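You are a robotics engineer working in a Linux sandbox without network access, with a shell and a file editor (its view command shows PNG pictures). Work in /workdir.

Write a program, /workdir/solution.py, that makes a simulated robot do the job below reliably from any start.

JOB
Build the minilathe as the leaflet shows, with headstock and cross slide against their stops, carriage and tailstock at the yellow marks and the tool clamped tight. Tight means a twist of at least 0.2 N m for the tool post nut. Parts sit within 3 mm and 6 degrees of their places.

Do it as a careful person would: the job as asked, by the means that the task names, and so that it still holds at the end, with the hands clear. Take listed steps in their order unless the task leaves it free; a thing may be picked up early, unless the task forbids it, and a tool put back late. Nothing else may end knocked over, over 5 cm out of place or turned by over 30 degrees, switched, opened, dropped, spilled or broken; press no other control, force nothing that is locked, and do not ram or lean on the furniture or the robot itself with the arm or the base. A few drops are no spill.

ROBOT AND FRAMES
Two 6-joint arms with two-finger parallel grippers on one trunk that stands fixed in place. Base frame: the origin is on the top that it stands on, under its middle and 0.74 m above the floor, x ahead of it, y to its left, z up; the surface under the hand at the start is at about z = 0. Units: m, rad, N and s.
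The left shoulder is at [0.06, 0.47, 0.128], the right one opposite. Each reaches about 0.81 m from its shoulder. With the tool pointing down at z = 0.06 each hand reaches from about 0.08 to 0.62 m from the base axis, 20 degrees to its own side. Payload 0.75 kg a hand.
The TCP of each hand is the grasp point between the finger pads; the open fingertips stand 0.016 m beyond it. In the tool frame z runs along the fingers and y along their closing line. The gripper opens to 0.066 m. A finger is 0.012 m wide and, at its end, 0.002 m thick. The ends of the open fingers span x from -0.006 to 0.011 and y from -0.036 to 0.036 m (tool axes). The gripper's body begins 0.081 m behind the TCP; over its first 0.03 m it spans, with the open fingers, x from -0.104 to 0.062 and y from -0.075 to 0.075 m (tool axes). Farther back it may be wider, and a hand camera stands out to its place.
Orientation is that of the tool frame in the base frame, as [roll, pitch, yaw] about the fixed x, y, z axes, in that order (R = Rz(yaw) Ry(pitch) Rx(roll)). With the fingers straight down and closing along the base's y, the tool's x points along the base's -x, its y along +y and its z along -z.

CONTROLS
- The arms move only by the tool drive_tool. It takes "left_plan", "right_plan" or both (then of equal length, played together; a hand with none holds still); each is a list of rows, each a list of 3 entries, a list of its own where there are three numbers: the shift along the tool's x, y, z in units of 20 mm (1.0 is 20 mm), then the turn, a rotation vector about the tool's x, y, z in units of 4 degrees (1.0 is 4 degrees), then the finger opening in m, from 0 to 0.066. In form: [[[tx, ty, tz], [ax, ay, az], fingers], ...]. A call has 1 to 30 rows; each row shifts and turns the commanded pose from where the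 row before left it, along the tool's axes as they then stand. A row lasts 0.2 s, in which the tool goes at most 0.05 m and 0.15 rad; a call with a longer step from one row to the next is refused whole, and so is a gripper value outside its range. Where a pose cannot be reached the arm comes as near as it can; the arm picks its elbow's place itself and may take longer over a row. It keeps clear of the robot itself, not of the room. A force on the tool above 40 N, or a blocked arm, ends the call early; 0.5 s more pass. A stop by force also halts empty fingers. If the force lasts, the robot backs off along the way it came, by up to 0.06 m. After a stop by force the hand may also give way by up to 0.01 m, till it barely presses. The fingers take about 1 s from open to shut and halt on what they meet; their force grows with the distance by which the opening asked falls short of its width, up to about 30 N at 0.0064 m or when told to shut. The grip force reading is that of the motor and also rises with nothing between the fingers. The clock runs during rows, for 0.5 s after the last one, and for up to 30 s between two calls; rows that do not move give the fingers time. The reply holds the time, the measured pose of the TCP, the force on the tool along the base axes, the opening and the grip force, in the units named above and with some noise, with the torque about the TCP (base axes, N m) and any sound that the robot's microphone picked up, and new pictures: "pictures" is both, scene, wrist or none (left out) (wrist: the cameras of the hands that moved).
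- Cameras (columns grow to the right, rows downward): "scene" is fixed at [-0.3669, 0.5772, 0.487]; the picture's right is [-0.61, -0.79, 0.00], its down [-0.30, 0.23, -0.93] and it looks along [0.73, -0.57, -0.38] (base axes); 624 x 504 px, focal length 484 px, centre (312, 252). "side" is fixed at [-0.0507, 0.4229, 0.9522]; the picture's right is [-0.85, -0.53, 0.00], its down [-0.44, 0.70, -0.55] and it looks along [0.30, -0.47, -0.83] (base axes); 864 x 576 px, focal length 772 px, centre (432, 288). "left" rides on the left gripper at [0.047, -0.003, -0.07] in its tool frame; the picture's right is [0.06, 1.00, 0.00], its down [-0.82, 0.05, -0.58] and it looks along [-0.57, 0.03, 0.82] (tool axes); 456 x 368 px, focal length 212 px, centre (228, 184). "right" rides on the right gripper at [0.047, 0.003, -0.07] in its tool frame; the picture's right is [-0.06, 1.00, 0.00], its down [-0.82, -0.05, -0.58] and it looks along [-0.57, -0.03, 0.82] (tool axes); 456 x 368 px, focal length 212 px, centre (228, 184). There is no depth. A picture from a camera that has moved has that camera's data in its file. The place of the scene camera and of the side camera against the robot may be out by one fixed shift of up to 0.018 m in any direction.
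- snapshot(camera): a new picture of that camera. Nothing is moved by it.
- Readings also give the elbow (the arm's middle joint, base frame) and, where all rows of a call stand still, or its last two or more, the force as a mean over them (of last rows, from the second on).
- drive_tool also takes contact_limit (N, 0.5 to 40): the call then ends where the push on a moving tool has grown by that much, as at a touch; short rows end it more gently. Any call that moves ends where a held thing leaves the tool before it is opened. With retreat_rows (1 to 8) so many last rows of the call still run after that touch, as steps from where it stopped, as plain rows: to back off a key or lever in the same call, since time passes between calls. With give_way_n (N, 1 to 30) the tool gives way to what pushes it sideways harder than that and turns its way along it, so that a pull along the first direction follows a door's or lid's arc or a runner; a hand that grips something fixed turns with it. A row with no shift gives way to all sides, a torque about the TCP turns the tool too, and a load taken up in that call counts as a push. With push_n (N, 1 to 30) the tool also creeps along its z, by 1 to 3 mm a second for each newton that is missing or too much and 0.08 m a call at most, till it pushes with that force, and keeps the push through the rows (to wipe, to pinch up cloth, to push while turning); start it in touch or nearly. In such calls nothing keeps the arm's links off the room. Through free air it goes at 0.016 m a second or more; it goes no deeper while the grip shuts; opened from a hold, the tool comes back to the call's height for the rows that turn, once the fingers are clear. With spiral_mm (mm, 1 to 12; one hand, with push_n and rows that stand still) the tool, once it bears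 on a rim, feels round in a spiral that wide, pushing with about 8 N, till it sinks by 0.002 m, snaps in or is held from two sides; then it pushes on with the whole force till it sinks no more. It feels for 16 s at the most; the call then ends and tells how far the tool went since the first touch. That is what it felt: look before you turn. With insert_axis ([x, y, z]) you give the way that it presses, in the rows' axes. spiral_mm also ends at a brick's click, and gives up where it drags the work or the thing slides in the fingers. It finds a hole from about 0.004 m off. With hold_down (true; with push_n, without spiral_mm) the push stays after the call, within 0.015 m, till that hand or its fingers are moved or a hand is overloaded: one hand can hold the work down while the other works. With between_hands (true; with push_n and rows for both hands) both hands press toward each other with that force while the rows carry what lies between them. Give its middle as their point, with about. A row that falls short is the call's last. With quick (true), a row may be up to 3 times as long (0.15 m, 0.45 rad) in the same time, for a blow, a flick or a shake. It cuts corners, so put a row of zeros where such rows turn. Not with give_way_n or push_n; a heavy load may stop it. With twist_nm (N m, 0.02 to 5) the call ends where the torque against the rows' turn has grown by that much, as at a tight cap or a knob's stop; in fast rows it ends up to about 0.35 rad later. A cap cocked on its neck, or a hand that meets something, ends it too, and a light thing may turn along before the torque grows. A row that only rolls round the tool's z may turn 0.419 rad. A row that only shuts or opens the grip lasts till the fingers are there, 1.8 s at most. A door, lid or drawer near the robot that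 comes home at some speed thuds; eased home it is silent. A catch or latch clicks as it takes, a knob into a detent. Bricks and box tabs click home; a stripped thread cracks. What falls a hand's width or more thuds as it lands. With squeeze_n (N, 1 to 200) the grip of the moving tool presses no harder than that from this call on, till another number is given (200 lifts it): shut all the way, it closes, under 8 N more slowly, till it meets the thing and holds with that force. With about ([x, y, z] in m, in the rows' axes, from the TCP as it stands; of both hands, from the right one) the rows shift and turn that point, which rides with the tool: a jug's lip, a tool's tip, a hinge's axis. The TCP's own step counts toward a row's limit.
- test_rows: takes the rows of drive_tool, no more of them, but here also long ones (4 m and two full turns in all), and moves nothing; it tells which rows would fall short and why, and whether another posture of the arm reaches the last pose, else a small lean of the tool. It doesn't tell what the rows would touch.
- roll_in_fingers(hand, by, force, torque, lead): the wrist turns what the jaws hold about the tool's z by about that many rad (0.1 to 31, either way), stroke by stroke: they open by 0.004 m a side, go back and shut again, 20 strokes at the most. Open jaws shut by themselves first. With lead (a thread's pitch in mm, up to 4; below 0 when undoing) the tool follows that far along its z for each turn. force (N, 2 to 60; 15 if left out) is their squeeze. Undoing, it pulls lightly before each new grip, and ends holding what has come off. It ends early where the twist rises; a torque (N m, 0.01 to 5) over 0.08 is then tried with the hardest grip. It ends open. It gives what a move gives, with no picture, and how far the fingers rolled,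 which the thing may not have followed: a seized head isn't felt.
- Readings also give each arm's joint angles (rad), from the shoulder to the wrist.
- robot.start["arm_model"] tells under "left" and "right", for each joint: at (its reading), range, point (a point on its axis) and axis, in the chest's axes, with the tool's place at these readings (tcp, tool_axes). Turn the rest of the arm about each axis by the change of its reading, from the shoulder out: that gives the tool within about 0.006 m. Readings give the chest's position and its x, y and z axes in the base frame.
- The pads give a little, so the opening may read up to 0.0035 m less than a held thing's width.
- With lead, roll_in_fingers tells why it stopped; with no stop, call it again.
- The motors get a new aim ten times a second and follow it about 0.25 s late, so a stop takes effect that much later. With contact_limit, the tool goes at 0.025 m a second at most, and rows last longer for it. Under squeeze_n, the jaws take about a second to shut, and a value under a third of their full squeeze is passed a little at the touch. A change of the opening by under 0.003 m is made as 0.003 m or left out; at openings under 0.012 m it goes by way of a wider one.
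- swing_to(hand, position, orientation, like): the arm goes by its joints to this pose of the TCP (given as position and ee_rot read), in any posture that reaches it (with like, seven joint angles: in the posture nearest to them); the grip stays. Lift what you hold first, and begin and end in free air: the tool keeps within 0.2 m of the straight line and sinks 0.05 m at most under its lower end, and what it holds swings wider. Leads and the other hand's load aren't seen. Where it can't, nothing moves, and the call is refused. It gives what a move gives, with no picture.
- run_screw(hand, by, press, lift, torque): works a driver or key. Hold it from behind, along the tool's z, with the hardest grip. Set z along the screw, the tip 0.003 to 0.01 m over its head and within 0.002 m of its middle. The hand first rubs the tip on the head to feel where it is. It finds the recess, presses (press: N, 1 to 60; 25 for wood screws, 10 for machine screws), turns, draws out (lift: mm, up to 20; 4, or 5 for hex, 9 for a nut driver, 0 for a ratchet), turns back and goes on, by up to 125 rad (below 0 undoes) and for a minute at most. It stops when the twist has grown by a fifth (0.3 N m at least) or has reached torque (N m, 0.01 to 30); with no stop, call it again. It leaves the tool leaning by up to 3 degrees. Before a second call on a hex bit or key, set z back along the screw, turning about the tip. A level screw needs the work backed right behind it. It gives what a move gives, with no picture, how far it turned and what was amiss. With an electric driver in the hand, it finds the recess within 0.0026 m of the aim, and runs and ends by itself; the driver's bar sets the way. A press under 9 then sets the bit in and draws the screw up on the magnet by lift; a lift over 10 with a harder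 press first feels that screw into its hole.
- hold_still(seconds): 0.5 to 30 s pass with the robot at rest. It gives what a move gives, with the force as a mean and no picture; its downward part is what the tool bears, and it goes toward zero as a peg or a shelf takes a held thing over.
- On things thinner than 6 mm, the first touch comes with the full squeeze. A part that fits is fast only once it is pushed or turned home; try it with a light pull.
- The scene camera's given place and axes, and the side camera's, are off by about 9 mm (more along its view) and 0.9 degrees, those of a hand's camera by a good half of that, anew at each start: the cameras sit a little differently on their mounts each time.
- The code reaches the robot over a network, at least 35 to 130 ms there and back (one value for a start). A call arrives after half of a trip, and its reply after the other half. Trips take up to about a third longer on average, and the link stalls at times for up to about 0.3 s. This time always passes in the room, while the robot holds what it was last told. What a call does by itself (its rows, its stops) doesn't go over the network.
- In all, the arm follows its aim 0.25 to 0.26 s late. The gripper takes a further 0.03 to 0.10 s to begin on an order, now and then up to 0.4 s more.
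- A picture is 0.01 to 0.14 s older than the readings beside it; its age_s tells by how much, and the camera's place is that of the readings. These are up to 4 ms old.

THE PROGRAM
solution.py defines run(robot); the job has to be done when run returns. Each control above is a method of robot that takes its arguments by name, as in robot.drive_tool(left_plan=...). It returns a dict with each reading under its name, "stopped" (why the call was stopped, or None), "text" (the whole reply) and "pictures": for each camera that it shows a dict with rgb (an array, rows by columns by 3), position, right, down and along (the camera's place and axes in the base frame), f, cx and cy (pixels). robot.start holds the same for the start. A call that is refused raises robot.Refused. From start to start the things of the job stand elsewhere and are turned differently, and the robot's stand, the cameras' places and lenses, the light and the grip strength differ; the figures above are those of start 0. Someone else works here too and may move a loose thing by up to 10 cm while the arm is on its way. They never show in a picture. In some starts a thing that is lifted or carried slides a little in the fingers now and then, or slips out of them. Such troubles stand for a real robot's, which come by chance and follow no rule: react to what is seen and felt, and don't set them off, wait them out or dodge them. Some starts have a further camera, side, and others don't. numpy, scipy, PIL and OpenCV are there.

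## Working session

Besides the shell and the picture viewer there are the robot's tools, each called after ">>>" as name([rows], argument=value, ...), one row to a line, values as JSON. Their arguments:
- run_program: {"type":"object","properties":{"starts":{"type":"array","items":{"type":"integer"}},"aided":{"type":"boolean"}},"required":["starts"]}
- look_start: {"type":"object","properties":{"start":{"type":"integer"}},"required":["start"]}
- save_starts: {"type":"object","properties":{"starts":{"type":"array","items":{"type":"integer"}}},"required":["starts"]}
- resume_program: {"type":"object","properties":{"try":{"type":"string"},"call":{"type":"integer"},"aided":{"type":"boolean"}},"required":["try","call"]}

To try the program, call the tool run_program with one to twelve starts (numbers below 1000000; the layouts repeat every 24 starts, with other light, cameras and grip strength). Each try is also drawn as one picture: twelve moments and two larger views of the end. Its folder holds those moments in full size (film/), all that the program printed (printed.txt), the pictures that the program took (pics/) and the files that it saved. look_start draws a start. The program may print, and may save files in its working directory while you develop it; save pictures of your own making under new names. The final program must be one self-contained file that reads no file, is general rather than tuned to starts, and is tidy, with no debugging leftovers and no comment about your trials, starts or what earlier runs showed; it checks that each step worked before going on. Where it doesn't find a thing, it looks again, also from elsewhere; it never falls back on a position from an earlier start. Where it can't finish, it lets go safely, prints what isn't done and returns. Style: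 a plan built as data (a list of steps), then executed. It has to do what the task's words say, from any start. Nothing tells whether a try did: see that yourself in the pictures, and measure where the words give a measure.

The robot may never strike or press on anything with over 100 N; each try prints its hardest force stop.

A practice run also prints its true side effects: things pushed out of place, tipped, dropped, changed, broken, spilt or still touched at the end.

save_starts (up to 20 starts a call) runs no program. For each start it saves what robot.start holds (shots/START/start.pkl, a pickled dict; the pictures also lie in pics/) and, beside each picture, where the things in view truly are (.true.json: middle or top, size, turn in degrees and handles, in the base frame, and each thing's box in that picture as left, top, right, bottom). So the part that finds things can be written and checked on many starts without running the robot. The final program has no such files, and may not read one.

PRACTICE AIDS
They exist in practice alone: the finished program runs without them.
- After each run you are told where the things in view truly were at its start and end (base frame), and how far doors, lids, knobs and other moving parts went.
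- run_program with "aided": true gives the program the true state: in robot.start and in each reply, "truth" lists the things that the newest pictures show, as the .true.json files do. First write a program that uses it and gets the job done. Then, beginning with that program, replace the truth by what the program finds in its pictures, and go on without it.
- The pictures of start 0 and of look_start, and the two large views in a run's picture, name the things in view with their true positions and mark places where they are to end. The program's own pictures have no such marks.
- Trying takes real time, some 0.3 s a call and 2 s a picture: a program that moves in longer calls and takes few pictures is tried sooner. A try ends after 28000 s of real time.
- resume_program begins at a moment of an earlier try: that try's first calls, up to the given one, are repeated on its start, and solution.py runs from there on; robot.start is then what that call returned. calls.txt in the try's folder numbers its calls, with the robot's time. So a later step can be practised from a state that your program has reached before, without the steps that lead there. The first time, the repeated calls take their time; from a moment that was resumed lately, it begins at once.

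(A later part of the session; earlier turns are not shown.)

```bash
cd /workdir && wc runs/025_start0/printed.txt && grep -n -E "roll|stroke|screw|nut" runs/025_start0/printed.txt | cut -c1-400 | head -80
```

```text
  229  4582 27712 runs/025_start0/printed.txt
1:  1076 c471 p0 STEP nut
2:  1076 c471 p0  plan nut right cost 5.2 screw 0 w 24 tilt 1 1
3:  1076 c471 p0 STEP nut
4:  1078 c472 p1     roll -143 lag 0.55 twist 0.06 short 0.96 walk [ 0.07 -0.24  0.13] home [ 0.68 -0.44] 0.88/53 0.97/33 24.5 [{'name': 'tool post nut', 'centre': [0.305, -0.109, 0.098], 'size': [0.025, 0.025, 0.013], 'yaw': 135.0, 'tilt': 0, 'foot_top_z': [0.091, 0.104]}]
5:  1080 c473 p2     roll -127 lag 0.71 twist 0.03 short 1.33 walk [-0.06 -0.23  0.15] home [ 0.78 -0.27] 0.84/50 0.99/33 24.4 [{'name': 'tool post nut', 'centre': [0.305, -0.109, 0.098], 'size': [0.025, 0.025, 0.013], 'yaw': 119.0, 'tilt': 0, 'foot_top_z': [0.091, 0.104]}]
6:  1081 c474 p3     roll -111 lag 0.54 twist 0.03 short 1.23 walk [-0.13 -0.15 -0.04] home [ 0.8  -0.22] 0.82/51 0.99/32 24.2 [{'name': 'tool post nut', 'centre': [0.305, -0.109, 0.098], 'size': [0.025, 0.025, 0.013], 'yaw': 104.0, 'tilt': 0, 'foot_top_z': [0.091, 0.104]}]
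7:  1083 c475 p4     roll -95 lag 0.44 twist 0.03 short 1.31 walk [-0.12 -0.11  0.04] home [ 0.76 -0.28] 0.71/51 0.96/32 24.2 [{'name': 'tool post nut', 'centre': [0.305, -0.109, 0.098], 'size': [0.025, 0.025, 0.013], 'yaw': 88.0, 'tilt': 0, 'foot_top_z': [0.091, 0.104]}]
8:  1086 c476 p5     roll -79 lag 0.22 twist 0.06 short 1.06 walk [-0.05 -0.1   0.06] home [ 0.5  -0.18] 0.68/50 0.96/32 24.2 [{'name': 'tool post nut', 'centre': [0.305, -0.109, 0.098], 'size': [0.025, 0.025, 0.013], 'yaw': 72.0, 'tilt': 0, 'foot_top_z': [0.091, 0.104]}]
9:  1087 c477 p6     roll -63 lag 0.15 twist 0.08 short 0.82 walk [-0.03  0.    0.31] home [ 0.49 -0.3 ] 0.72/51 0.96/29 24.2 [{'name': 'tool post nut', 'centre': [0.305, -0.109, 0.098], 'size': [0.025, 0.025, 0.013], 'yaw': 56.0, 'tilt': 0, 'foot_top_z': [0.091, 0.104]}]
10:  1088 c478 p7     roll -47 lag 0.56 twist 0.08 short 0.62 walk [-0.11  0.08  0.41] home [ 0.53 -0.28] 0.72/48 0.97/30 24.2 [{'name': 'tool post nut', 'centre': [0.305, -0.109, 0.098], 'size': [0.025, 0.025, 0.013], 'yaw': 40.0, 'tilt': 0, 'foot_top_z': [0.091, 0.104]}]
11:  1090 c479 p8     roll -31 lag 0.43 twist 0.03 short 0.72 walk [-0.12 -0.07  0.16] home [ 0.55 -0.36] 0.76/43 0.98/31 24.2 [{'name': 'tool post nut', 'centre': [0.305, -0.108, 0.098], 'size': [0.025, 0.025, 0.013], 'yaw': 24.0, 'tilt': 0, 'foot_top_z': [0.091, 0.104]}]
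12:  1091 c480 p9     roll -15 lag 0.35 twist 0.06 short 1.17 walk [-0.15  0.08 -0.03] home [ 0.58 -0.32] 0.85/42 0.98/30 24.2 [{'name': 'tool post nut', 'centre': [0.305, -0.108, 0.098], 'size': [0.025, 0.025, 0.013], 'yaw': 8.0, 'tilt': 0, 'foot_top_z': [0.091, 0.104]}]
13:  1093 c481 p10     roll 1 lag 0.42 twist 0.05 short 1.08 walk [-0.12  0.11 -0.3 ] home [ 0.82 -0.23] 0.89/42 0.97/31 24.2 [{'name': 'tool post nut', 'centre': [0.305, -0.108, 0.098], 'size': [0.025, 0.025, 0.013], 'yaw': -7.0, 'tilt': 0, 'foot_top_z': [0.091, 0.104]}]
14:  1094 c482 p11     roll 17 lag 0.34 twist 0.03 short 0.96 walk [-0.08  0.09 -0.16] home [ 0.71 -0.09] 0.90/46 0.99/31 24.2 [{'name': 'tool post nut', 'centre': [0.305, -0.108, 0.097], 'size': [0.025, 0.025, 0.013], 'yaw': -23.0, 'tilt': 0, 'foot_top_z': [0.091, 0.104]}]
15:  1096 c483 p12     roll 33 lag 0.45 twist 0.08 short 0.96 walk [-0.03  0.08  0.05] home [ 0.44 -0.21] 0.89/49 0.99/31 24.2 [{'name': 'tool post nut', 'centre': [0.305, -0.109, 0.097], 'size': [0.025, 0.025, 0.013], 'yaw': -39.0, 'tilt': 0, 'foot_top_z': [0.091, 0.104]}]
16:  1097 c484 p13     roll 49 lag 0.35 twist 0.05 short 0.9 walk [0.03 0.06 0.04] home [ 0.44 -0.35] 0.87/51 0.99/31 24.2 [{'name': 'tool post nut', 'centre': [0.305, -0.109, 0.097], 'size': [0.025, 0.025, 0.013], 'yaw': -55.0, 'tilt': 0, 'foot_top_z': [0.091, 0.104]}]
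17:  1099 c485 p14     roll 65 lag 0.53 twist 0.07 short 0.91 walk [-0.01  0.04  0.09] home [ 0.37 -0.34] 0.89/52 0.98/31 24.2 [{'name': 'tool post nut', 'centre': [0.305, -0.109, 0.097], 'size': [0.025, 0.025, 0.013], 'yaw': -71.0, 'tilt': 0, 'foot_top_z': [0.091, 0.104]}]
18:  1100 c486 p15     roll 81 lag 0.15 twist 0.02 short 0.58 walk [-0.06  0.04  0.2 ] home [ 0.46 -0.49] 0.88/49 0.99/31 24.2 [{'name': 'tool post nut', 'centre': [0.305, -0.109, 0.097], 'size': [0.025, 0.025, 0.013], 'yaw': -87.0, 'tilt': 0, 'foot_top_z': [0.091, 0.104]}]
19:  1102 c487 p16     roll 97 lag 0.33 twist 0.02 short 0.46 walk [-0.12  0.08  0.11] home [ 0.72 -0.74] 0.84/45 0.99/32 24.2 [{'name': 'tool post nut', 'centre': [0.305, -0.109, 0.097], 'size': [0.025, 0.025, 0.013], 'yaw': -103.0, 'tilt': 1, 'foot_top_z': [0.091, 0.104]}]
20:  1103 c488 p17     roll 113 lag 0.34 twist 0.05 short 0.73 walk [-0.13  0.08  0.04] home [ 0.86 -0.34] 0.87/42 0.99/32 24.2 [{'name': 'tool post nut', 'centre': [0.305, -0.109, 0.097], 'size': [0.025, 0.025, 0.013], 'yaw': -119.0, 'tilt': 1, 'foot_top_z': [0.091, 0.104]}]
21:  1105 c489 p18     roll 129 lag 0.33 twist 0.06 short 0.72 walk [-0.07  0.08 -0.05] home [ 0.9  -0.23] 0.86/42 1.00/30 24.2 [{'name': 'tool post nut', 'centre': [0.305, -0.109, 0.097], 'size': [0.025, 0.025, 0.013], 'yaw': -135.0, 'tilt': 0, 'foot_top_z': [0.091, 0.104]}]
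22:  1106 c490 p19     roll 145 lag 0.34 twist 0.04 short 0.75 walk [-0.05  0.04 -0.03] home [ 0.94 -0.03] 0.87/46 0.99/31 24.2 [{'name': 'tool post nut', 'centre': [0.305, -0.109, 0.097], 'size': [0.025, 0.025, 0.013], 'yaw': -151.0, 'tilt': 0, 'foot_top_z': [0.091, 0.104]}]
23:  1108 c491 p20     roll 160 lag 0.14 twist 0.0 short 1.13 walk [-0.01  0.07 -0.01] home [ 1.   -0.13] 0.89/51 0.99/31 24.2 [{'name': 'tool post nut', 'centre': [0.305, -0.109, 0.097], 'size': [0.025, 0.025, 0.013], 'yaw': -166.0, 'tilt': 0, 'foot_top_z': [0.09, 0.104]}]
24:  1109 c492 p20    stroke 0.07890497737616387
29:  1123 c500 p26 STEP nut
30:  1124 c501 p27     roll -144 lag 0.42 twist 0.06 short -0.04 walk [ 0.02 -0.04  0.06] home [ 0.73 -0.21] 0.89/54 0.98/34 24.7 [{'name': 'tool post nut', 'centre': [0.305, -0.108, 0.097], 'size': [0.025, 0.025, 0.013], 'yaw': 179.0, 'tilt': 0, 'foot_top_z': [0.091, 0.104]}]
31:  1126 c502 p28     roll -128 lag 0.3 twist 0.06 short -0.02 walk [-0.02 -0.1   0.2 ] home [ 0.67 -0.28] 0.87/51 0.99/35 24.7 [{'name': 'tool post nut', 'centre': [0.306, -0.108, 0.097], 'size': [0.025, 0.025, 0.013], 'yaw': 162.0, 'tilt': 0, 'foot_top_z': [0.091, 0.104]}]
32:  1128 c503 p29     roll -112 lag 0.2 twist 0.04 short -0.2 walk [-0.12 -0.09  0.14] home [ 0.46 -0.27] 0.75/51 0.97/34 24.7 [{'name': 'tool post nut', 'centre': [0.306, -0.108, 0.097], 'size': [0.025, 0.025, 0.013], 'yaw': 146.0, 'tilt': 0, 'foot_top_z': [0.09, 0.104]}]
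33:  1129 c504 p30     roll -96 lag 0.1 twist 0.02 short -0.21 walk [-0.17 -0.08  0.23] home [ 0.45 -0.31] 0.70/49 0.94/34 24.6 [{'name': 'tool post nut', 'centre': [0.306, -0.108, 0.097], 'size': [0.025, 0.025, 0.013], 'yaw': 130.0, 'tilt': 0, 'foot_top_z': [0.09, 0.104]}]
34:  1131 c505 p31     roll -80 lag 0.29 twist 0.04 short -0.42 walk [-0.17 -0.07  0.15] home [ 0.15 -0.33] 0.68/48 0.95/34 24.6 [{'name': 'tool post nut', 'centre': [0.306, -0.108, 0.097], 'size': [0.025, 0.025, 0.013], 'yaw': 114.0, 'tilt': 0, 'foot_top_z': [0.09, 0.104]}]
35:  1132 c506 p32     roll -64 lag 0.32 twist 0.07 short -0.35 walk [-0.16 -0.08 -0.03] home [ 0.01 -0.37] 0.70/50 0.96/30 24.6 [{'name': 'tool post nut', 'centre': [0.306, -0.108, 0.097], 'size': [0.025, 0.025, 0.013], 'yaw': 98.0, 'tilt': 0, 'foot_top_z': [0.091, 0.104]}]
36:  1134 c507 p33     roll -48 lag 0.29 twist 0.06 short -0.15 walk [-0.13 -0.04 -0.17] home [ 0.03 -0.46] 0.72/49 0.97/31 24.6 [{'name': 'tool post nut', 'centre': [0.306, -0.108, 0.097], 'size': [0.025, 0.025, 0.013], 'yaw': 82.0, 'tilt': 1, 'foot_top_z': [0.091, 0.104]}]
37:  1135 c508 p34     roll -32 lag 0.48 twist 0.03 short 0.16 walk [-0.13 -0.14 -0.72] home [ 0.18 -0.61] 0.78/45 0.97/32 24.6 [{'name': 'tool post nut', 'centre': [0.306, -0.108, 0.097], 'size': [0.025, 0.025, 0.013], 'yaw': 66.0, 'tilt': 1, 'foot_top_z': [0.091, 0.104]}]
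38:  1136 c509 p35     roll -16 lag 0.2 twist 0.07 short 0.78 walk [-0.15 -0.06 -1.08] home [ 0.04 -0.61] 0.90/41 0.98/31 24.6 [{'name': 'tool post nut', 'centre': [0.306, -0.108, 0.097], 'size': [0.025, 0.025, 0.013], 'yaw': 50.0, 'tilt': 1, 'foot_top_z': [0.09, 0.104]}]
39:  1138 c510 p36     roll 0 lag 0.1 twist 0.04 short 0.62 walk [-0.13 -0.06 -1.27] home [ 0.28 -0.57] 0.88/40 0.97/32 24.6 [{'name': 'tool post nut', 'centre': [0.306, -0.108, 0.097], 'size': [0.025, 0.025, 0.013], 'yaw': 34.0, 'tilt': 1, 'foot_top_z': [0.09, 0.104]}]
40:  1140 c511 p37     roll 16 lag 0.39 twist 0.09 short 0.53 walk [-0.02 -0.13 -1.24] home [ 0.23 -0.51] 0.87/45 0.98/32 24.6 [{'name': 'tool post nut', 'centre': [0.306, -0.108, 0.097], 'size': [0.025, 0.025, 0.013], 'yaw': 18.0, 'tilt': 1, 'foot_top_z': [0.09, 0.104]}]
41:  1141 c512 p38     roll 32 lag 0.27 twist -0.0 short 0.48 walk [ 0.01 -0.18 -1.15] home [ 0.01 -0.73] 0.89/49 0.98/32 24.6 [{'name': 'tool post nut', 'centre': [0.306, -0.108, 0.097], 'size': [0.025, 0.025, 0.013], 'yaw': 2.0, 'tilt': 1, 'foot_top_z': [0.09, 0.104]}]
42:  1143 c513 p39     roll 48 lag 0.17 twist 0.04 short 0.43 walk [ 0.   -0.27 -1.1 ] home [ 0.01 -0.89] 0.90/50 0.99/32 24.6 [{'name': 'tool post nut', 'centre': [0.306, -0.108, 0.097], 'size': [0.025, 0.025, 0.013], 'yaw': -14.0, 'tilt': 1, 'foot_top_z': [0.09, 0.104]}]
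43:  1144 c514 p40     roll 63 lag 0.68 twist 0.07 short 0.36 walk [-0.02 -0.29 -0.96] home [ 0.01 -0.87] 0.92/51 0.99/32 24.6 [{'name': 'tool post nut', 'centre': [0.306, -0.108, 0.097], 'size': [0.025, 0.025, 0.013], 'yaw': -30.0, 'tilt': 1, 'foot_top_z': [0.09, 0.104]}]
44:  1146 c515 p41     roll 79 lag 0.77 twist 0.07 short 0.3 walk [-0.09 -0.27 -0.92] home [ 0.08 -1.01] 0.91/48 0.99/32 24.6 [{'name': 'tool post nut', 'centre': [0.306, -0.108, 0.097], 'size': [0.025, 0.025, 0.013], 'yaw': -46.0, 'tilt': 0, 'foot_top_z': [0.09, 0.103]}]
45:  1147 c516 p42     roll 94 lag 1.78 twist 0.24 short -0.05 walk [-0.13 -0.31 -0.89] home [ 0.35 -1.36] 0.90/45 0.99/32 24.6 [{'name': 'tool post nut', 'centre': [0.306, -0.108, 0.097], 'size': [0.025, 0.025, 0.013], 'yaw': -61.0, 'tilt': 0, 'foot_top_z': [0.09, 0.103]}]
46:  1149 c517 p43     roll 99 lag 1.69 twist 0.23 short 0.2 walk [-0.14 -0.3  -0.83] home [ 0.37 -1.4 ] 0.90/45 0.99/33 24.6 [{'name': 'tool post nut', 'centre': [0.306, -0.108, 0.096], 'size': [0.025, 0.025, 0.013], 'yaw': -65.0, 'tilt': 0, 'foot_top_z': [0.09, 0.103]}]
47:  1150 c518 p44     roll 104 lag 1.85 twist 0.3 short 0.49 walk [-0.14 -0.27 -0.74] home [ 0.37 -1.35] 0.92/44 0.99/32 24.7 [{'name': 'tool post nut', 'centre': [0.306, -0.108, 0.096], 'size': [0.025, 0.025, 0.013], 'yaw': -70.0, 'tilt': 0, 'foot_top_z': [0.09, 0.103]}]
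48:  1151 c519 p45     roll 109 lag 1.89 twist 0.28 short 0.5 walk [-0.14 -0.25 -0.66] home [ 0.34 -1.13] 0.91/44 0.98/33 24.8 [{'name': 'tool post nut', 'centre': [0.306, -0.107, 0.096], 'size': [0.025, 0.025, 0.013], 'yaw': -71.0, 'tilt': 0, 'foot_top_z': [0.09, 0.103]}]
49:  1153 c520 p46     roll 115 lag 1.36 twist 0.24 short 0.54 walk [-0.12 -0.22 -0.56] home [ 0.34 -1.04] 0.91/43 0.98/33 25.0 [{'name': 'tool post nut', 'centre': [0.306, -0.107, 0.096], 'size': [0.025, 0.025, 0.013], 'yaw': -71.0, 'tilt': 0, 'foot_top_z': [0.09, 0.103]}]
50:  1154 c521 p47     roll 120 lag 1.0 twist 0.12 short 0.38 walk [-0.05 -0.21 -0.59] home [ 0.46 -1.08] 0.90/43 1.00/31 24.7 [{'name': 'tool post nut', 'centre': [0.306, -0.107, 0.096], 'size': [0.025, 0.025, 0.013], 'yaw': -72.0, 'tilt': 0, 'foot_top_z': [0.09, 0.103]}]
51:  1155 c522 p48     roll 126 lag 0.48 twist 0.09 short 0.24 walk [-0.    0.   -0.53] home [ 0.31 -0.97] 0.91/42 1.00/31 24.2 [{'name': 'tool post nut', 'centre': [0.306, -0.107, 0.096], 'size': [0.025, 0.025, 0.013], 'yaw': -72.0, 'tilt': 0, 'foot_top_z': [0.09, 0.103]}]
52:  1157 c523 p49     roll 140 lag 1.88 twist 0.4 short 0.35 walk [0.29 1.48 0.16] home [ 0.4  -0.94] 0.89/45 1.00/29 24.5 [{'name': 'tool post nut', 'centre': [0.306, -0.108, 0.096], 'size': [0.025, 0.025, 0.013], 'yaw': -75.0, 'tilt': 0, 'foot_top_z': [0.09, 0.103]}]
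53:  1158 c524 p50     roll 145 lag 1.8 twist 0.27 short 0.26 walk [0.49 2.35 0.87] home [ 0.47 -0.89] 0.88/47 1.00/29 24.6 [{'name': 'tool post nut', 'centre': [0.306, -0.108, 0.096], 'size': [0.025, 0.025, 0.013], 'yaw': -75.0, 'tilt': 0, 'foot_top_z': [0.09, 0.103]}]
54:  1160 c525 p50    stroke 0.33316037403741994
59:  1172 c532 p55 STEP nut
60:  1173 c533 p56     roll -145 lag 0.62 twist 0.13 short -0.82 walk [-0.08 -0.49 -0.06] home [ 0.36 -0.64] 0.88/53 0.99/33 24.6 [{'name': 'tool post nut', 'centre': [0.306, -0.108, 0.097], 'size': [0.025, 0.025, 0.013], 'yaw': -76.0, 'tilt': 0, 'foot_top_z': [0.09, 0.103]}]
61:  1175 c534 p57     roll -140 lag 0.61 twist 0.13 short -0.7 walk [-0.12 -0.81 -0.28] home [ 0.48 -0.75] 0.90/51 0.99/35 24.2 [{'name': 'tool post nut', 'centre': [0.305, -0.108, 0.097], 'size': [0.025, 0.025, 0.013], 'yaw': -76.0, 'tilt': 0, 'foot_top_z': [0.09, 0.103]}]
62:  1176 c535 p58     roll -136 lag 2.04 twist 0.31 short -0.74 walk [-0.14 -0.78 -0.27] home [ 0.58 -0.75] 0.87/51 0.99/34 24.2 [{'name': 'tool post nut', 'centre': [0.305, -0.108, 0.097], 'size': [0.025, 0.025, 0.013], 'yaw': -76.0, 'tilt': 0, 'foot_top_z': [0.09, 0.103]}]
63:  1177 c536 p59     roll -132 lag 2.54 twist 0.41 short -0.72 walk [-0.1  -0.36  0.06] home [ 0.91 -0.83] 0.88/50 1.00/32 24.2 [{'name': 'tool post nut', 'centre': [0.305, -0.108, 0.097], 'size': [0.025, 0.025, 0.013], 'yaw': -78.0, 'tilt': 1, 'foot_top_z': [0.09, 0.103]}]
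64:  1179 c537 p60     roll -126 lag 2.21 twist 0.39 short -0.5 walk [-0.04  0.23  0.3 ] home [ 1.08 -0.87] 0.86/48 0.99/31 24.5 [{'name': 'tool post nut', 'centre': [0.305, -0.108, 0.097], 'size': [0.025, 0.025, 0.013], 'yaw': -79.0, 'tilt': 0, 'foot_top_z': [0.09, 0.103]}]
65:  1180 c538 p60    stroke 0.3978827826014645
223:nut 0.1 [-0.01 -0.29  0.  ] 0.4
```

```bash
cd /workdir && cat src/k_build.py
```

```text
from src.j_rig import *  # dev


# ---------------------------------------------------------------- handling parts

HOVER, CAPTURE, GREATEST_DRAG = 0.4, 0.45, 14
WRIST_TURN, WRIST_FRICTION, SNUG, TIGHT = 160 * DEG, 0.06, 0.13, 0.2
WIGGLE = np.array([(np.cos(angle), np.sin(angle)) for angle in np.arange(7) * 60 * DEG] + [(0, 0)])
DISC = np.array([spot for spot in 4 * even_points(260) - 2 if norm(spot) < 2])


class Lost(Trouble):
    """A thing isn't seen where it should be."""

    def __init__(self, thing):
        super().__init__(f"the {thing.name} isn't where it was")
        thing.missed = LOST


class Hands(Rig):
    """Takes, carries, sets down and mounts parts, by short moves with a look after each."""

    def expect(self, *things):
        """Makes sure that the last picture doesn't speak against some things' poses."""
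        for thing in things:
            if self.doubt(thing, 0.45) > 4:
                self.note("  lost", thing.name, self.s(thing))  # dev
                raise Lost(thing)

    def stir(self, thing, share):
        """Allows for a touch having moved a thing and all that carries it."""
        for link in thing.chain:
            self.world.loosen(link, share / 4 if link.name == "bed" else share)

    def take(self, move, part):
        """Goes to a part and grips it."""
        arm, grip = move.arm, move.grip
        self.world.put(part, move.source.path[-1], part.play, part.carrier)
        self.tag = "take " + part.name  # dev
        self.open_to(arm, grip.width + 2 * move.source.gap)
        self.go(arm, arm.solve(part.T @ grip.T @ shift(0, 0, -STAND_OFF)))
        self.expect(part)
        self.note("  standoff", arm.name, gap(part.T @ grip.T @ shift(0, 0, -STAND_OFF), arm.tool()) / six(1, 1), self.s(part))  # dev
        self.close_in(arm, part, grip, (22, 9, 3))

    def close_in(self, arm, part, grip, distances=()):
        """Brings the open fingers round a part by way of some distances from it, watching it, and shuts them."""
        opening = arm.fingers
        try:
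            for back in (*distances, 0, 0, 0):
                self.stir(part, 0.1)
                self.shift_to(arm, part.T @ grip.T @ shift(0, 0, -back))
                self.expect(part)
                off = gap(np.eye(4), inv(part.T @ grip.T) @ arm.tool())
                if norm(off[:3]) < 1.0:
                    break
            if norm(off[:3]) > 3.5:
                raise Trouble(f"the fingers don't get round the {part.name}")
            self.set_fingers(arm, 0)
            self.note("  gripped", off / six(1, 1), self.s(part), "width", round(arm.width, 1), grip.width)  # dev
            if not -3.5 < arm.width - grip.width < 2:
                self.set_fingers(arm, opening)
                raise Lost(part)
        except Trouble:
            self.shift_to(arm, arm.tool() @ shift(0, 0, -STAND_OFF))
            raise
        held = stepped(grip.T, gap(np.eye(4), inv(grip.T) @ inv(part.T) @ arm.tool()) * (1, 0, 1, 0, 1, 0))
        self.world.put(part, arm.tool() @ inv(held), play_in_hand(held), arm)

    def carry(self, arm, T, **options):
        """Moves the held part straight to a nearby pose."""
        part = self.held(arm)
        self.shift_to(arm, T @ inv(arm.eye() @ part.local), **options)
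        self.expect(part)

    def lift(self, arm):
        part = self.held(arm)
        start, arm.load, trim = part.T, WEIGHTS.get(part.name, 0.3), arm.trim
        for height in (LIFT / 3, LIFT):
            self.world.loosen(part, 0.7)
            self.carry(arm, moved(start, height * Z), learn=0.4 * (height == LIFT))
        self.note("  lifted", gap(moved(start, height * Z), part.T) / six(1, 1), self.s(part), "trim", (arm.trim - trim) / DEG)  # dev

    def bring(self, arm, T):
        """Takes the held part round the things to a pose."""
        part = self.held(arm)
        before = part.local  # dev
        self.world.loosen(part, 0.3)
        self.go(arm, arm.solve(T @ inv(arm.eye() @ part.local)))
        self.expect(part)
        self.note("  brought", gap(T, part.T) / six(1, 1), self.s(part), "slip", gap(before, part.local) / six(1, 1))  # dev

    def let_go(self, arm, T, part_play, carrier=None):
        """Releases the held part, which is to stay at a pose, draws the hand back and sees that it has."""
        part, width = self.held(arm), arm.width
        arm.load = 0
        self.drive(arm, [arm.q], look=False, learn=0)
        self.world.put(part, T, part_play, carrier)
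        postures = arm.solve(arm.tool() @ pose(np.outer((0, 0.3, 0.6, 1), -STAND_OFF * Z)))
        gaps = [gap for gap in (8, 5) if arm_room(arm, postures, min(width + 2 * gap, OPEN), self.obstacles(part)).min() > 2]
        self.set_fingers(arm, width + 2 * max(gaps + [RELEASE_GAP]))
        self.draw_back(arm, part)

    def draw_back(self, arm, part):
        start = arm.tool()
        for back in (12, STAND_OFF):
            self.stir(part, 0.4)
            self.shift_to(arm, start @ shift(0, 0, -back))
        self.expect(part)
        self.get_clear(arm)

    def set_down(self, arm, place):
        part, rest = self.held(arm), place.path[-1]
        self.tag = "set down " + part.name  # dev
        self.bring(arm, place.path[0])
        for height in (14, 5):
            self.carry(arm, moved(rest, height * Z))
        for _ in range(4):
            before = part.T[2, 3]
            self.carry(arm, moved(rest, (before - rest[2, 3] - 2.5) * Z), learn=0)
            if part.T[2, 3] > before - 1 or part.T[2, 3] < rest[2, 3] - 2:
                break
        self.note("  down", gap(rest, part.T) / six(1, 1))  # dev
        self.let_go(arm, part.T, LYING)
        self.note("  lies", gap(rest, part.T) / six(1, 1), self.s(part))  # dev

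    def put_away(self, arm):
        """Sets the held part down wherever it will lie, as it's held."""
        part = self.held(arm)
        things = self.obstacles(part)
        for ups in (RESTS[part.name], [X, Y, Z, -X, -Y, -Z], [part.T[2, :3]]):
            move = plan_move(self.arms, part, [Place(part.T[None], 0, kind="slot")], rests(part, things, ups), things, self.picture, self.hold(arm))
            if move:
                return self.set_down(arm, move.target)
        raise Trouble(f"there's no place for the {part.name}")

    def hold(self, arm):
        """An arm with the grip that it holds its part in."""
        return arm, Grip(inv(self.held(arm).T) @ arm.tool(), arm.width)

    def line_up(self, arm, step, onto):
        """Brings the held part along the step's approach to just before the opening."""
        part, hover = self.held(arm), HOVER * Z * step.slides
        stages = [(LINE_UP, 1)] * 2 * (step.approach[2] < LIFT) + [(LINE_UP, 0.35), (LINE_UP, 0)] + [(2, 0)] * 3
        for short, share in stages:
            self.carry(arm, moved(step.pose_at(part, onto, step.depth + short), hover + share * onto.T[:3, :3] @ step.approach))
            self.expect(onto)
            now, aside, angle = step.errors(part, onto)
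            self.note("    line", round(now - step.depth, 1), aside - hover, round(angle / DEG, 1), self.s(part, onto))  # dev
            if short < LINE_UP and norm(aside - hover) < 0.7 and angle < 1 * DEG:
                break

    def push_in(self, arm, step, onto, end):
        """Moves the held part along its way till it's a distance short of its seat. Returns whether it got there.

        Each time that it's blocked before the opening, the opening is sought where it's then likeliest to be. Once it's
        in, it steers what it's mounted on back to its place.
        """
        part, stalls, origin = self.held(arm), 0, onto.T
        way = origin[:3, :3] @ step.way
        across = np.linalg.svd(way[None])[2][1:]
        bias = HOVER * Z * step.slides
        guesses, odds = bias + DISC @ across, np.exp(-norm(DISC) / 0.45)
        firm = step.backed and step.kind != "mark" and end == 0
        while norm(gap(origin, onto.T)[:3]) < GREATEST_DRAG:
            short = step.errors(part, onto)[0]
            inside = step.depth - short
            home = way_home(onto) * (inside > 3 and end < step.depth)
            left = short - end + firm * max(home @ way - 0.4, 0)
            if abs(left) < (6 if end > 20 else 0.4 if firm else 0.7) + 0.7 * (stalls > 0):
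                return True
            if stalls > (3 if inside > 2 else 8):
                break
            stride = max(min(left + 0.8 * firm, 2.5 if stalls else max(1.5 - inside, 1.5) if inside < 2 else 1 + 2 * inside, 40), -12)
            tool = moved(step.pose_at(part, onto, short - stride), bias + np.clip(across @ home, -2, 2) @ across) @ inv(arm.eye() @ part.local)
            before = apply(part.T, step.lead)
            self.stir(onto, 0.3)
            self.world.loosen(part, 0.15)
            if stalls:
                postures = arm.solve(moved(tool, 0.7 * WIGGLE @ across - np.outer(np.linspace(stride, 0, len(WIGGLE)) * 0.6, way)))
                push = way * np.sign(stride) * min(stalls, 4) * step.backed
                self.drive(arm, postures, learn=0, push=push, about=apply(inv(tool) @ part.T, step.lead))
            else:
                self.shift_to(arm, tool, learn=0)
            self.expect(part, onto)
            now, aside, angle = step.errors(part, onto)
            gain = (apply(part.T, step.lead) - before) @ way if firm and now < 1.5 else short - now
            stalls = stalls + 1 if gain / stride < 0.3 and now < step.depth + 1.5 else 0
            if now < step.depth - 2:
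                bias = 0.6 * bias + 0.4 * aside
            elif stalls:
                odds = odds * (1 - 0.8 * np.exp(-0.5 * (norm(guesses - aside) / CAPTURE) ** 2))
                bias = guesses[(np.exp(-0.5 * (norm(guesses[:, None] - guesses) / CAPTURE) ** 2) @ odds).argmax()]
            self.note("    push", round(stride, 1), "->", round(now, 1), aside, round(angle / DEG, 1), stalls, "bias", bias, "onto", gap(origin, onto.T)[:3], self.s(part, onto))  # dev
        return False

    def withdraw(self, arm, step, onto):
        """Takes the held part back out into free air."""
        self.push_in(arm, step, onto, step.depth + LINE_UP)
        self.carry(arm, moved(self.held(arm).T, onto.T[:3, :3] @ step.approach))

    def mount(self, move, step, onto):
        """Puts the held part onto its seat, or as far toward it as the move goes."""
        arm, part = move.arm, self.held(move.arm)
        self.tag = "mount " + part.name  # dev
        if not step.has_entered(part, onto):
            self.bring(arm, move.target.path[0])
            self.expect(onto)
            self.line_up(arm, step, onto)
        end = min(step.depth - 2.5, step.errors(part, onto)[0]) if step.kind == "screw" else move.target.short
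        if not self.push_in(arm, step, onto, end) and not step.has_entered(part, onto, step.hold):
            self.withdraw(arm, step, onto)
            raise Trouble(f"the {part.name} doesn't go in")
        if step.kind == "screw":
            self.screw(arm, step, onto)
        self.let_go(arm, step.pose_at(part, onto, step.errors(part, onto)[0]), step.play, onto)
        now, aside, angle = step.errors(part, onto)  # dev
        self.note("  released", round(now, 1), aside, round(angle / DEG, 1), self.s(part))  # dev

    def steer_home(self, arm, onto):
        """By the part that is held on them, draws the parts under it back to their places."""
        for _ in range(3):
            if norm(way_home(onto)) > 0.7:
                self.stir(onto, 0.5)
                self.carry(arm, moved(self.held(arm).T, way_home(onto)), learn=0)
                self.note("    steered", way_home(onto))  # dev

    def stroke(self, arm, step, onto):
        """Turns the held nut till the wrist's range ends or the pads begin to slip. Returns the greatest twist."""
        nut, twists = self.held(arm), [0, 0]
        start = nut.local
        while arm.q[5] < WRIST_TURN - 5 * DEG and (np.array(twists) > SNUG).sum() < 7 and min(twists[-2:]) < 1.8 * TIGHT:
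            angle = 5 if max(twists[-2:]) > SNUG else 16 if step.errors(nut, onto)[0] < 1.6 else 80
            self.stir(onto, 0.3)
            self.world.loosen(nut, 0.4)
            self.roll(arm, min(angle * DEG, WRIST_TURN - arm.q[5]))
            twists.append(arm.twist)
            now, aside, angle = step.errors(nut, onto)  # dev
            self.note("    roll", round(arm.q[5] / DEG), "lag", round((arm.aim - arm.q)[5] / DEG, 2), "twist", round(arm.twist, 2), "short", round(now, 2), "walk", gap(start, nut.local)[:3], "home", way_home(onto)[:2], self.s(nut, onto), round(arm.width, 1), [t for t in self.last["truth"] or [] if "nut" in str(t)])  # dev
            self.expect(nut)
            if norm(gap(start, nut.local)[:3]) > 2.5:
                break
        self.roll(arm, arm.q[5] - arm.aim[5], look=False)
        return np.convolve(twists, (0.5, 0.5)).max()

    def wind_back(self, arm, step, onto):
        """Lets go of the nut, turns the wrist back and grips the nut again."""
        nut = self.held(arm)
        grip = min(grips(nut.name), key=lambda grip: grip.T[2, 2] + grip.cost)
        self.world.put(nut, step.pose_at(nut, onto, step.errors(nut, onto)[0]), step.play, onto)
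        self.set_fingers(arm, grip.width + 2 * PICK_GAP)
        self.roll(arm, -WRIST_TURN - arm.q[5])
        turned = Thing(nut.name, nut.shape, arm.tool() @ inv(grip.T))
        self.world.put(nut, step.pose_at(turned, onto, step.errors(nut, onto)[0]), step.play, onto)
        self.close_in(arm, nut, grip)

    def screw(self, arm, step, onto):
        """Turns the held nut down, stroke by stroke, till two strokes have found it tight with something to spare."""
        arm.load, twists = 0, []
        for _ in range(16):
            self.checkpoint(step)  # dev
            twists.append(self.stroke(arm, step, onto))
            self.note("   stroke", twists[-1])  # dev
            self.wind_back(arm, step, onto)
            self.steer_home(arm, onto)
            if (np.array(twists) > TIGHT + WRIST_FRICTION).sum() > 1 or (np.array(twists) > SNUG).sum() > 5:
                break
        self.tight = max(twists) > TIGHT + WRIST_FRICTION
```

```bash
cd /workdir && cat src/l_job.py src/i_steps.py devrun.py
```

```text
from src.k_build import *  # dev


# ---------------------------------------------------------------- the job

# How near its seat a part has to be: the first figure, and each next one after a further try to do better.
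PLACED_WITHIN, PLACED_ANGLE = (1.3, 1.7, 2.1, 2.4), 4 * DEG
TRIES, MISSED = 9, 20


class Builder(Hands):
    """Works through the plan, each time from how things are seen to stand."""

    def __init__(self, robot):
        super().__init__(robot)
        self.parts, self.corrections, self.tight = {}, dict.fromkeys(PLAN, 0), False
        self.troubles = 0  # dev

    def named(self, name):
        return next(thing for thing in self.world.things if thing.name == name)

    def part_for(self, step):
        """The thing that a step mounts; it's looked for again if it hasn't been found yet."""
        if step not in self.parts:
            free = [thing for thing in self.world.things if thing.name == step.part and thing not in self.parts.values()]
            free = free or self.find([step.part], self.survey(self.arms, RANDOM.uniform(-12, 4)))
            if not free:
                raise Trouble(f"no {step.part} is to be seen")
            self.parts[step] = min(free, key=lambda thing: norm(thing.middle - apply(self.named(step.onto).T, step.seat[:3, 3])))
            if step.has_entered(self.parts[step], self.named(step.onto)):
                self.settle(self.parts[step], self.parts[step].T)
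        return self.parts[step]

    def is_done(self, step):
        part = self.parts.get(step)
        if not part or getattr(part.carrier, "name", None) != step.onto:
            return False
        short, aside, angle = step.errors(part, part.carrier)
        within = PLACED_WITHIN[min(self.corrections[step], len(PLACED_WITHIN) - 1)]
        return abs(short) < within and norm(aside) < PLACED_WITHIN[-1] and angle < PLACED_ANGLE and (self.tight or step.kind != "screw")

    def inspect(self, step):
        """Measures afresh how far a mounted part is from its seat."""
        part = self.parts[step]
        self.tag = "inspect " + part.name  # dev
        before = step.errors(part, part.carrier)  # dev
        self.world.put(part, step.pose_at(part, part.carrier, step.errors(part, part.carrier)[0]), step.play, part.carrier)
        self.views(part.middle, 45 + part.shape.radius, 2)
        self.note("  inspected", part.name, *(f"{a:.1f} {b} {c / DEG:.1f}" for a, b, c in (before, step.errors(part, part.carrier))), self.s(part))  # dev
        self.expect(part)

    def refit(self, thing, pictures):
        """Looks in pictures for a thing, and for what carries it, near their poses. Returns whether it's seen there."""
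        thing.missed, borne, length = 0, 0, 0
        for picture in pictures:
            for link in reversed(thing.chain):
                self.world.follow(picture, link, 3)
        for picture in pictures:
            self.see(picture)
            borne, length = borne - self.doubt(thing), length + self.support.get(thing, (0, 0))[1]
        self.note("  refit", thing.name, round(borne), round(length))  # dev
        return borne > 0 and length > 30

    def find_again(self, thing):
        """Looks for a lost thing where it was, then round about, then on the whole table; it's kept clear of meanwhile."""
        spot, riders = thing.middle, [other for other in self.world.things if thing in other.chain]
        self.tag = "find " + thing.name  # dev
        thing.missed = LOST
        pictures = self.views(spot, 40 + min(thing.shape.radius, 90), 3)
        for rider in riders:
            rider.missed = 0
        if self.refit(thing, pictures):
            return
        for rider in riders:
            rider.missed = LOST
        if thing.name in FIXTURES:
            search = Search(self.survey(self.arms), self.sighted())
            found = [find_fixture(search, thing.name, *(spot[:2, None] + (-140, 140)), 180).thing]
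        else:
            pictures += self.views(spot, 190, 4)
            found = (pictures and self.find([thing.name], pictures, spot)
                     or self.find([thing.name], self.survey(self.arms, RANDOM.uniform(-12, 4))))
        if not found:
            raise Trouble(f"no {thing.name} is to be seen")
        self.world.things = [other for other in self.world.things if other not in found]
        self.settle(thing, found[0].T)
        for rider in riders:
            rider.missed = 0

    def settle(self, thing, T):
        """Enters a thing that has been found, as mounted if it's seen to be."""
        self.world.put(thing, T, LEVEL if thing.name in FIXTURES else LYING)
        self.parts = {step: part for step, part in self.parts.items() if part is not thing}
        for step, onto in product(PLAN, self.world.things):
            if (step.part, step.onto) == (thing.name, onto.name) and step.has_entered(thing, onto):
                self.world.put(thing, T, step.play, onto)
                self.parts[step] = thing

    def choose(self, step, part, onto):
        """The next move for a step, with the grip that the part is held in, if it is."""
        arm = part.carrier if isinstance(part.carrier, Arm) else None
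        if step.has_entered(part, onto):
            sources = [Place(part.T[None] @ twin, PICK_GAP, 0, "slot") for twin in symmetries(part.name)]
            targets = seat_places(step, onto, step.errors(part, onto)[0])
        else:
            sources = [Place(from_above(part.T @ twin), PICK_GAP) for twin in symmetries(part.name, flips=True)]
            targets = seat_places(step, onto)
        move = plan_move(self.arms, part, sources, targets, self.obstacles(part), self.picture, arm and self.hold(arm))
        if not move:
            if arm:
                self.free_hand(arm)
            raise Trouble(f"the {part.name} can't be reached")
        self.note(" plan", part.name, move.arm.name, "cost", round(move.cost, 1), move.target.kind, move.target.short, "w", round(move.grip.width), "tilt", *(round(np.degrees(np.arccos(-(p.path[-1] @ move.grip.T)[2, 2]))) for p in (move.source, move.target)))  # dev
        return move

    def advance(self, step):
        """Brings a step's part one move nearer to its seat."""
        part, onto = self.part_for(step), self.named(step.onto)
        if part.carrier is onto and step.errors(part, onto)[0] < 4:
            self.inspect(step)
            if self.is_done(step):
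                return
            self.corrections[step] += 1
        if not isinstance(part.carrier, Arm):
            move = self.choose(step, part, onto)
            self.take(move, part)
            if move.source.kind != "slot":
                self.lift(move.arm)
        move = self.choose(step, part, onto)
        self.set_down(move.arm, move.target) if move.target.kind == "rest" else self.mount(move, step, onto)

    def free_hand(self, arm):
        """Lets go of the held part where it will stay: in its opening if it's far enough in, or else on the table."""
        part = self.held(arm)
        step = next(step for step in self.parts if self.parts[step] is part)
        onto = self.named(step.onto)
        if step.has_entered(part, onto, step.hold):
            self.let_go(arm, part.T, step.play, onto)
        else:
            if step.has_entered(part, onto, -LINE_UP):
                self.withdraw(arm, step, onto)
            self.put_away(arm)

    def recover(self):
        """Finds again whatever has slipped in the fingers or out of them, or isn't where it was."""
        for arm in filter(self.held, self.arms):
            part = self.held(arm)
            self.set_fingers(arm, 0)
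            if arm.width < 3:
                self.note("  DROPPED", part.name, part.middle)  # dev
                arm.load = 0
                self.world.put(part, moved(part.T, -(part.middle[2] - 15) * Z), LYING)
                part.missed = LOST
            elif part.missed > MISSED and not self.world.follow(self.picture, part, 3):
                part.missed = LOST
                self.free_hand(arm)
                part.missed = LOST
            elif any(thing.missed == LOST for thing in self.obstacles()):
                self.free_hand(arm)
        while not any(map(self.held, self.arms)):
            lost = [thing for thing in self.world.things if thing.missed > MISSED]
            if not lost:
                break
            self.note("  MISSED", [(t.name, round(t.missed, 0)) for t in lost])  # dev
            self.find_again(min(lost, key=lambda thing: len(thing.chain)))

    def next_step(self):
        """The step whose part is in a hand, or else the first one that isn't done."""
        held = [step for step, part in self.parts.items() if isinstance(part.carrier, Arm)]
        return next(iter(held + [step for step in PLAN if not self.is_done(step)]), None)

    def build(self):
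        """Does the next step again and again, till all are done or one has failed too often."""
        tries = dict.fromkeys(PLAN, 0)
        while max(tries.values()) < TRIES:
            step = self.next_step()
            try:
                self.recover()
                step = self.next_step()
                if not step:
                    break
                self.checkpoint(step)  # dev
                self.advance(step)
            except Trouble as error:
                print(f"{step.part}: {error}")
                self.troubles += 1 + 3 * ("to be seen" in str(error))  # dev
                if self.troubles > DEV_TRIES: break  # dev
            tries[step] += 1
        return [step for step in PLAN if not self.is_done(step)]
from src.h_plan import *  # dev


# ---------------------------------------------------------------- the leaflet's steps

@dataclass(eq=False)
class Step:
    """A part goes to its seat on another along a way, which is given in the other's frame, from a depth before the seat.

    Its kind is "stop" or "mark" where it slides in a slot to one of these, "shaft" where it's pushed home sideways,
    "drop" where it's lowered, and "screw" for the nut. A step isn't backed if a push would slide the other part away.
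    The approach leads from before the opening out into free air.
    """
    part: str
    onto: str
    seat: np.ndarray
    way: np.ndarray
    depth: float
    kind: str
    backed: bool = True
    approach: tuple = (0, 0, LIFT)

    @property
    def slides(self):
        return self.kind in ("stop", "mark")

    @property
    def lead(self):
        """The point of the part that enters first."""
        return self.way * (SHAPES[self.part].solids[0].corners @ self.way).max() * self.slides

    @property
    def play(self):
        return play(six(0.3 + (2.5 if self.slides else 1.2) * np.abs(self.way @ self.seat[:3, :3]), 0.7))

    @property
    def hold(self):
        """How far the part has to be in to stay there when it's let go."""
        return min(self.depth / 2, 28 if self.kind != "drop" else 3)

    def pose_at(self, part, onto, short=0.0):
        """The part's pose a distance short of its seat, turned as near to its present pose as its symmetry allows."""
        twins = onto.T @ moved(self.seat, -short * self.way) @ symmetries(self.part)
        T = twins[norm(gap(twins, part.T)[:, 3:]).argmin()]
        return T @ turn(Z, rotvec(inv(T) @ part.T)[2] / DEG * part.shape.round)

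    def errors(self, part, onto):
        """How far a part is short of its seat, its leading point off to the side, and by what angle it's turned."""
        seat, way = self.pose_at(part, onto), onto.T[:3, :3] @ self.way
        off = apply(part.T, self.lead) - apply(seat, self.lead)
        return -off @ way, off - (off @ way) * way, norm(gap(seat, part.T)[3:])

    def has_entered(self, part, onto, by=2):
        short, aside, angle = self.errors(part, onto)
        return -40 < short < self.depth - by and norm(aside) < 4 and angle < 12 * DEG


PLAN = [
    Step("headstock", "bed", shift(-99.3, 0, 44), -X, 260, "stop"),
    Step("gear", "headstock", shift(-25, 0, SPINDLE_HEIGHT) @ turn(Y, -90), X, 15.1, "shaft", backed=False),
    Step("chuck", "headstock", shift(25, 0, SPINDLE_HEIGHT) @ turn(Y, 90), -X, 14.8, "shaft"),
    Step("motor", "headstock", shift(0, 0, 55.9), -Z, 9.5, "drop"),
    Step("guard", "bed", shift(-136.8, 0, 10.1), -Z, 10, "drop", approach=(-32, 0, 12)),
    Step("carriage", "bed", shift(6, 0, 44.1), -X, 151.8, "mark"),
    Step("slide", "carriage", shift(0, -13.8, 15.9), Y, 75.6, "stop"),
    Step("post", "slide", shift(0, -12, 9.9), -Z, 29.6, "drop"),
    Step("tool", "post", shift(-9.9, -2, 3.9), -Z, 4.8, "drop"),
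    Step("ring", "post", shift(0, 0, 11.9), -Z, 17.7, "drop"),
    Step("nut", "ring", shift(0, 0, 7.8), -Z, 9.9, "screw"),
    Step("tailstock", "bed", shift(96, 0, 44.1), -X, 61.7, "mark"),
    Step("centre", "tailstock", shift(7, 0, SPINDLE_HEIGHT) @ turn(Y, -90), X, 28.8, "shaft", backed=False),
    Step("stop", "bed", shift(144.3, 0, 10.1), -Z, 10, "drop"),
    Step("wheel", "slide", shift(0, -49.9, 4.7) @ turn(X, 90), Y, 14.8, "shaft"),
    Step("wheel", "tailstock", shift(22, 0, SPINDLE_HEIGHT) @ turn(Y, 90), -X, 14.4, "shaft", backed=False),
]
LINE_UP = 5


def way_home(thing):
    """The shift that would bring a mounted thing to its place, by its own slot and those of the parts that carry it."""
    total = np.zeros(3)
    for link, step in product(thing.chain[:-1], PLAN):
        if step.slides and step.part == link.name:
            short = step.errors(link, link.carrier)[0]
            total += link.carrier.T[:3, :3] @ step.way * (max(short, 0) if step.kind == "stop" else short)
    return total


def seat_places(step, onto, start=None):
    """The ways onto a seat: all the way in, or in a slot also part way, from outside or from a distance in the slot."""
    first = step.depth + LINE_UP if start is None else start
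    ends = [0]
    if step.slides:
        ends += [end for end in np.arange(step.depth - 50, 10, -35) if end < first - 20]
    places = []
    for end in ends:
        distances = np.linspace(first, end, int(abs(first - end) / 25) + 2)
        path = onto.T @ moved(step.seat, -np.outer(distances, step.way))
        if start is None:
            path = np.r_[moved(path[0], np.outer((1, 0.65, 0.3), onto.T[:3, :3] @ step.approach)), path]
        cost = (REGRIP_COST + end / 50) * (end > 0)
        places += [Place(path @ twin, RELEASE_GAP, cost, step.kind, end) for twin in symmetries(step.part)]
    return places

import glob, traceback, os
DEV_TRIES=9
_note=Rig.note
def _checkpoint(self,step):
    state={k:v for k,v in self.__dict__.items() if k not in('robot','log','parts','corrections')}
    state['parts']={PLAN.index(s):p for s,p in self.parts.items()}
    class P(pickle.Pickler):
        def persistent_id(self,o):
            if isinstance(o,Shape):
                return next((k for k,v in SHAPES.items() if v is o),None) or {id(ROOM):'ROOM',id(TRUNK):'TRUNK',id(ARM_FOOT):'ARM_FOOT'}[id(o)]
            if isinstance(o,type) and o.__name__ in('Arm','Thing','World','HandPicture'): return 'class '+o.__name__
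    with open(f'ck{self.calls}.pkl','wb') as f: P(f).dump(state)
    self.note('STEP',step.part)
    _save(self)
def _save(self):
    with open('log.pkl','ab') as f:
        for n,e in enumerate(self.log):
            if e: pickle.dump(dict(e,n=n,white={a.name:getattr(a,'white',None) for a in self.arms}),f); self.log[n]=None
Builder.checkpoint=_checkpoint
def load_checkpoint(rig,f):
    class U(pickle.Unpickler):
        def persistent_load(self,k): return SHAPES[k] if k in SHAPES else globals()[k.replace('class ','')]
    state=U(open(f,'rb')).load()
    state['parts']={PLAN[i]:p for i,p in state['parts'].items()}
    rig.__dict__.update(state); rig.troubles=0
def run(robot):
    rig=Builder(robot)
    pickle.dump({k:v for k,v in robot.start.items() if k!='pictures'},open('start.pkl','wb'))
    try:
        if robot.start['time']>1: load_checkpoint(rig,open('/workdir/resume.txt').read().strip())
        else: rig.explore()
        left=rig.build()
        rig.note('LEFT',[s.part for s in left])
        for s,p in rig.parts.items():
            short,aside,angle=s.errors(p,rig.named(s.onto)); print(s.part,round(short,1),aside,round(angle/DEG,1))
    except Exception: traceback.print_exc()
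    _save(rig)
    rig.note('cpu',time.process_time())
```

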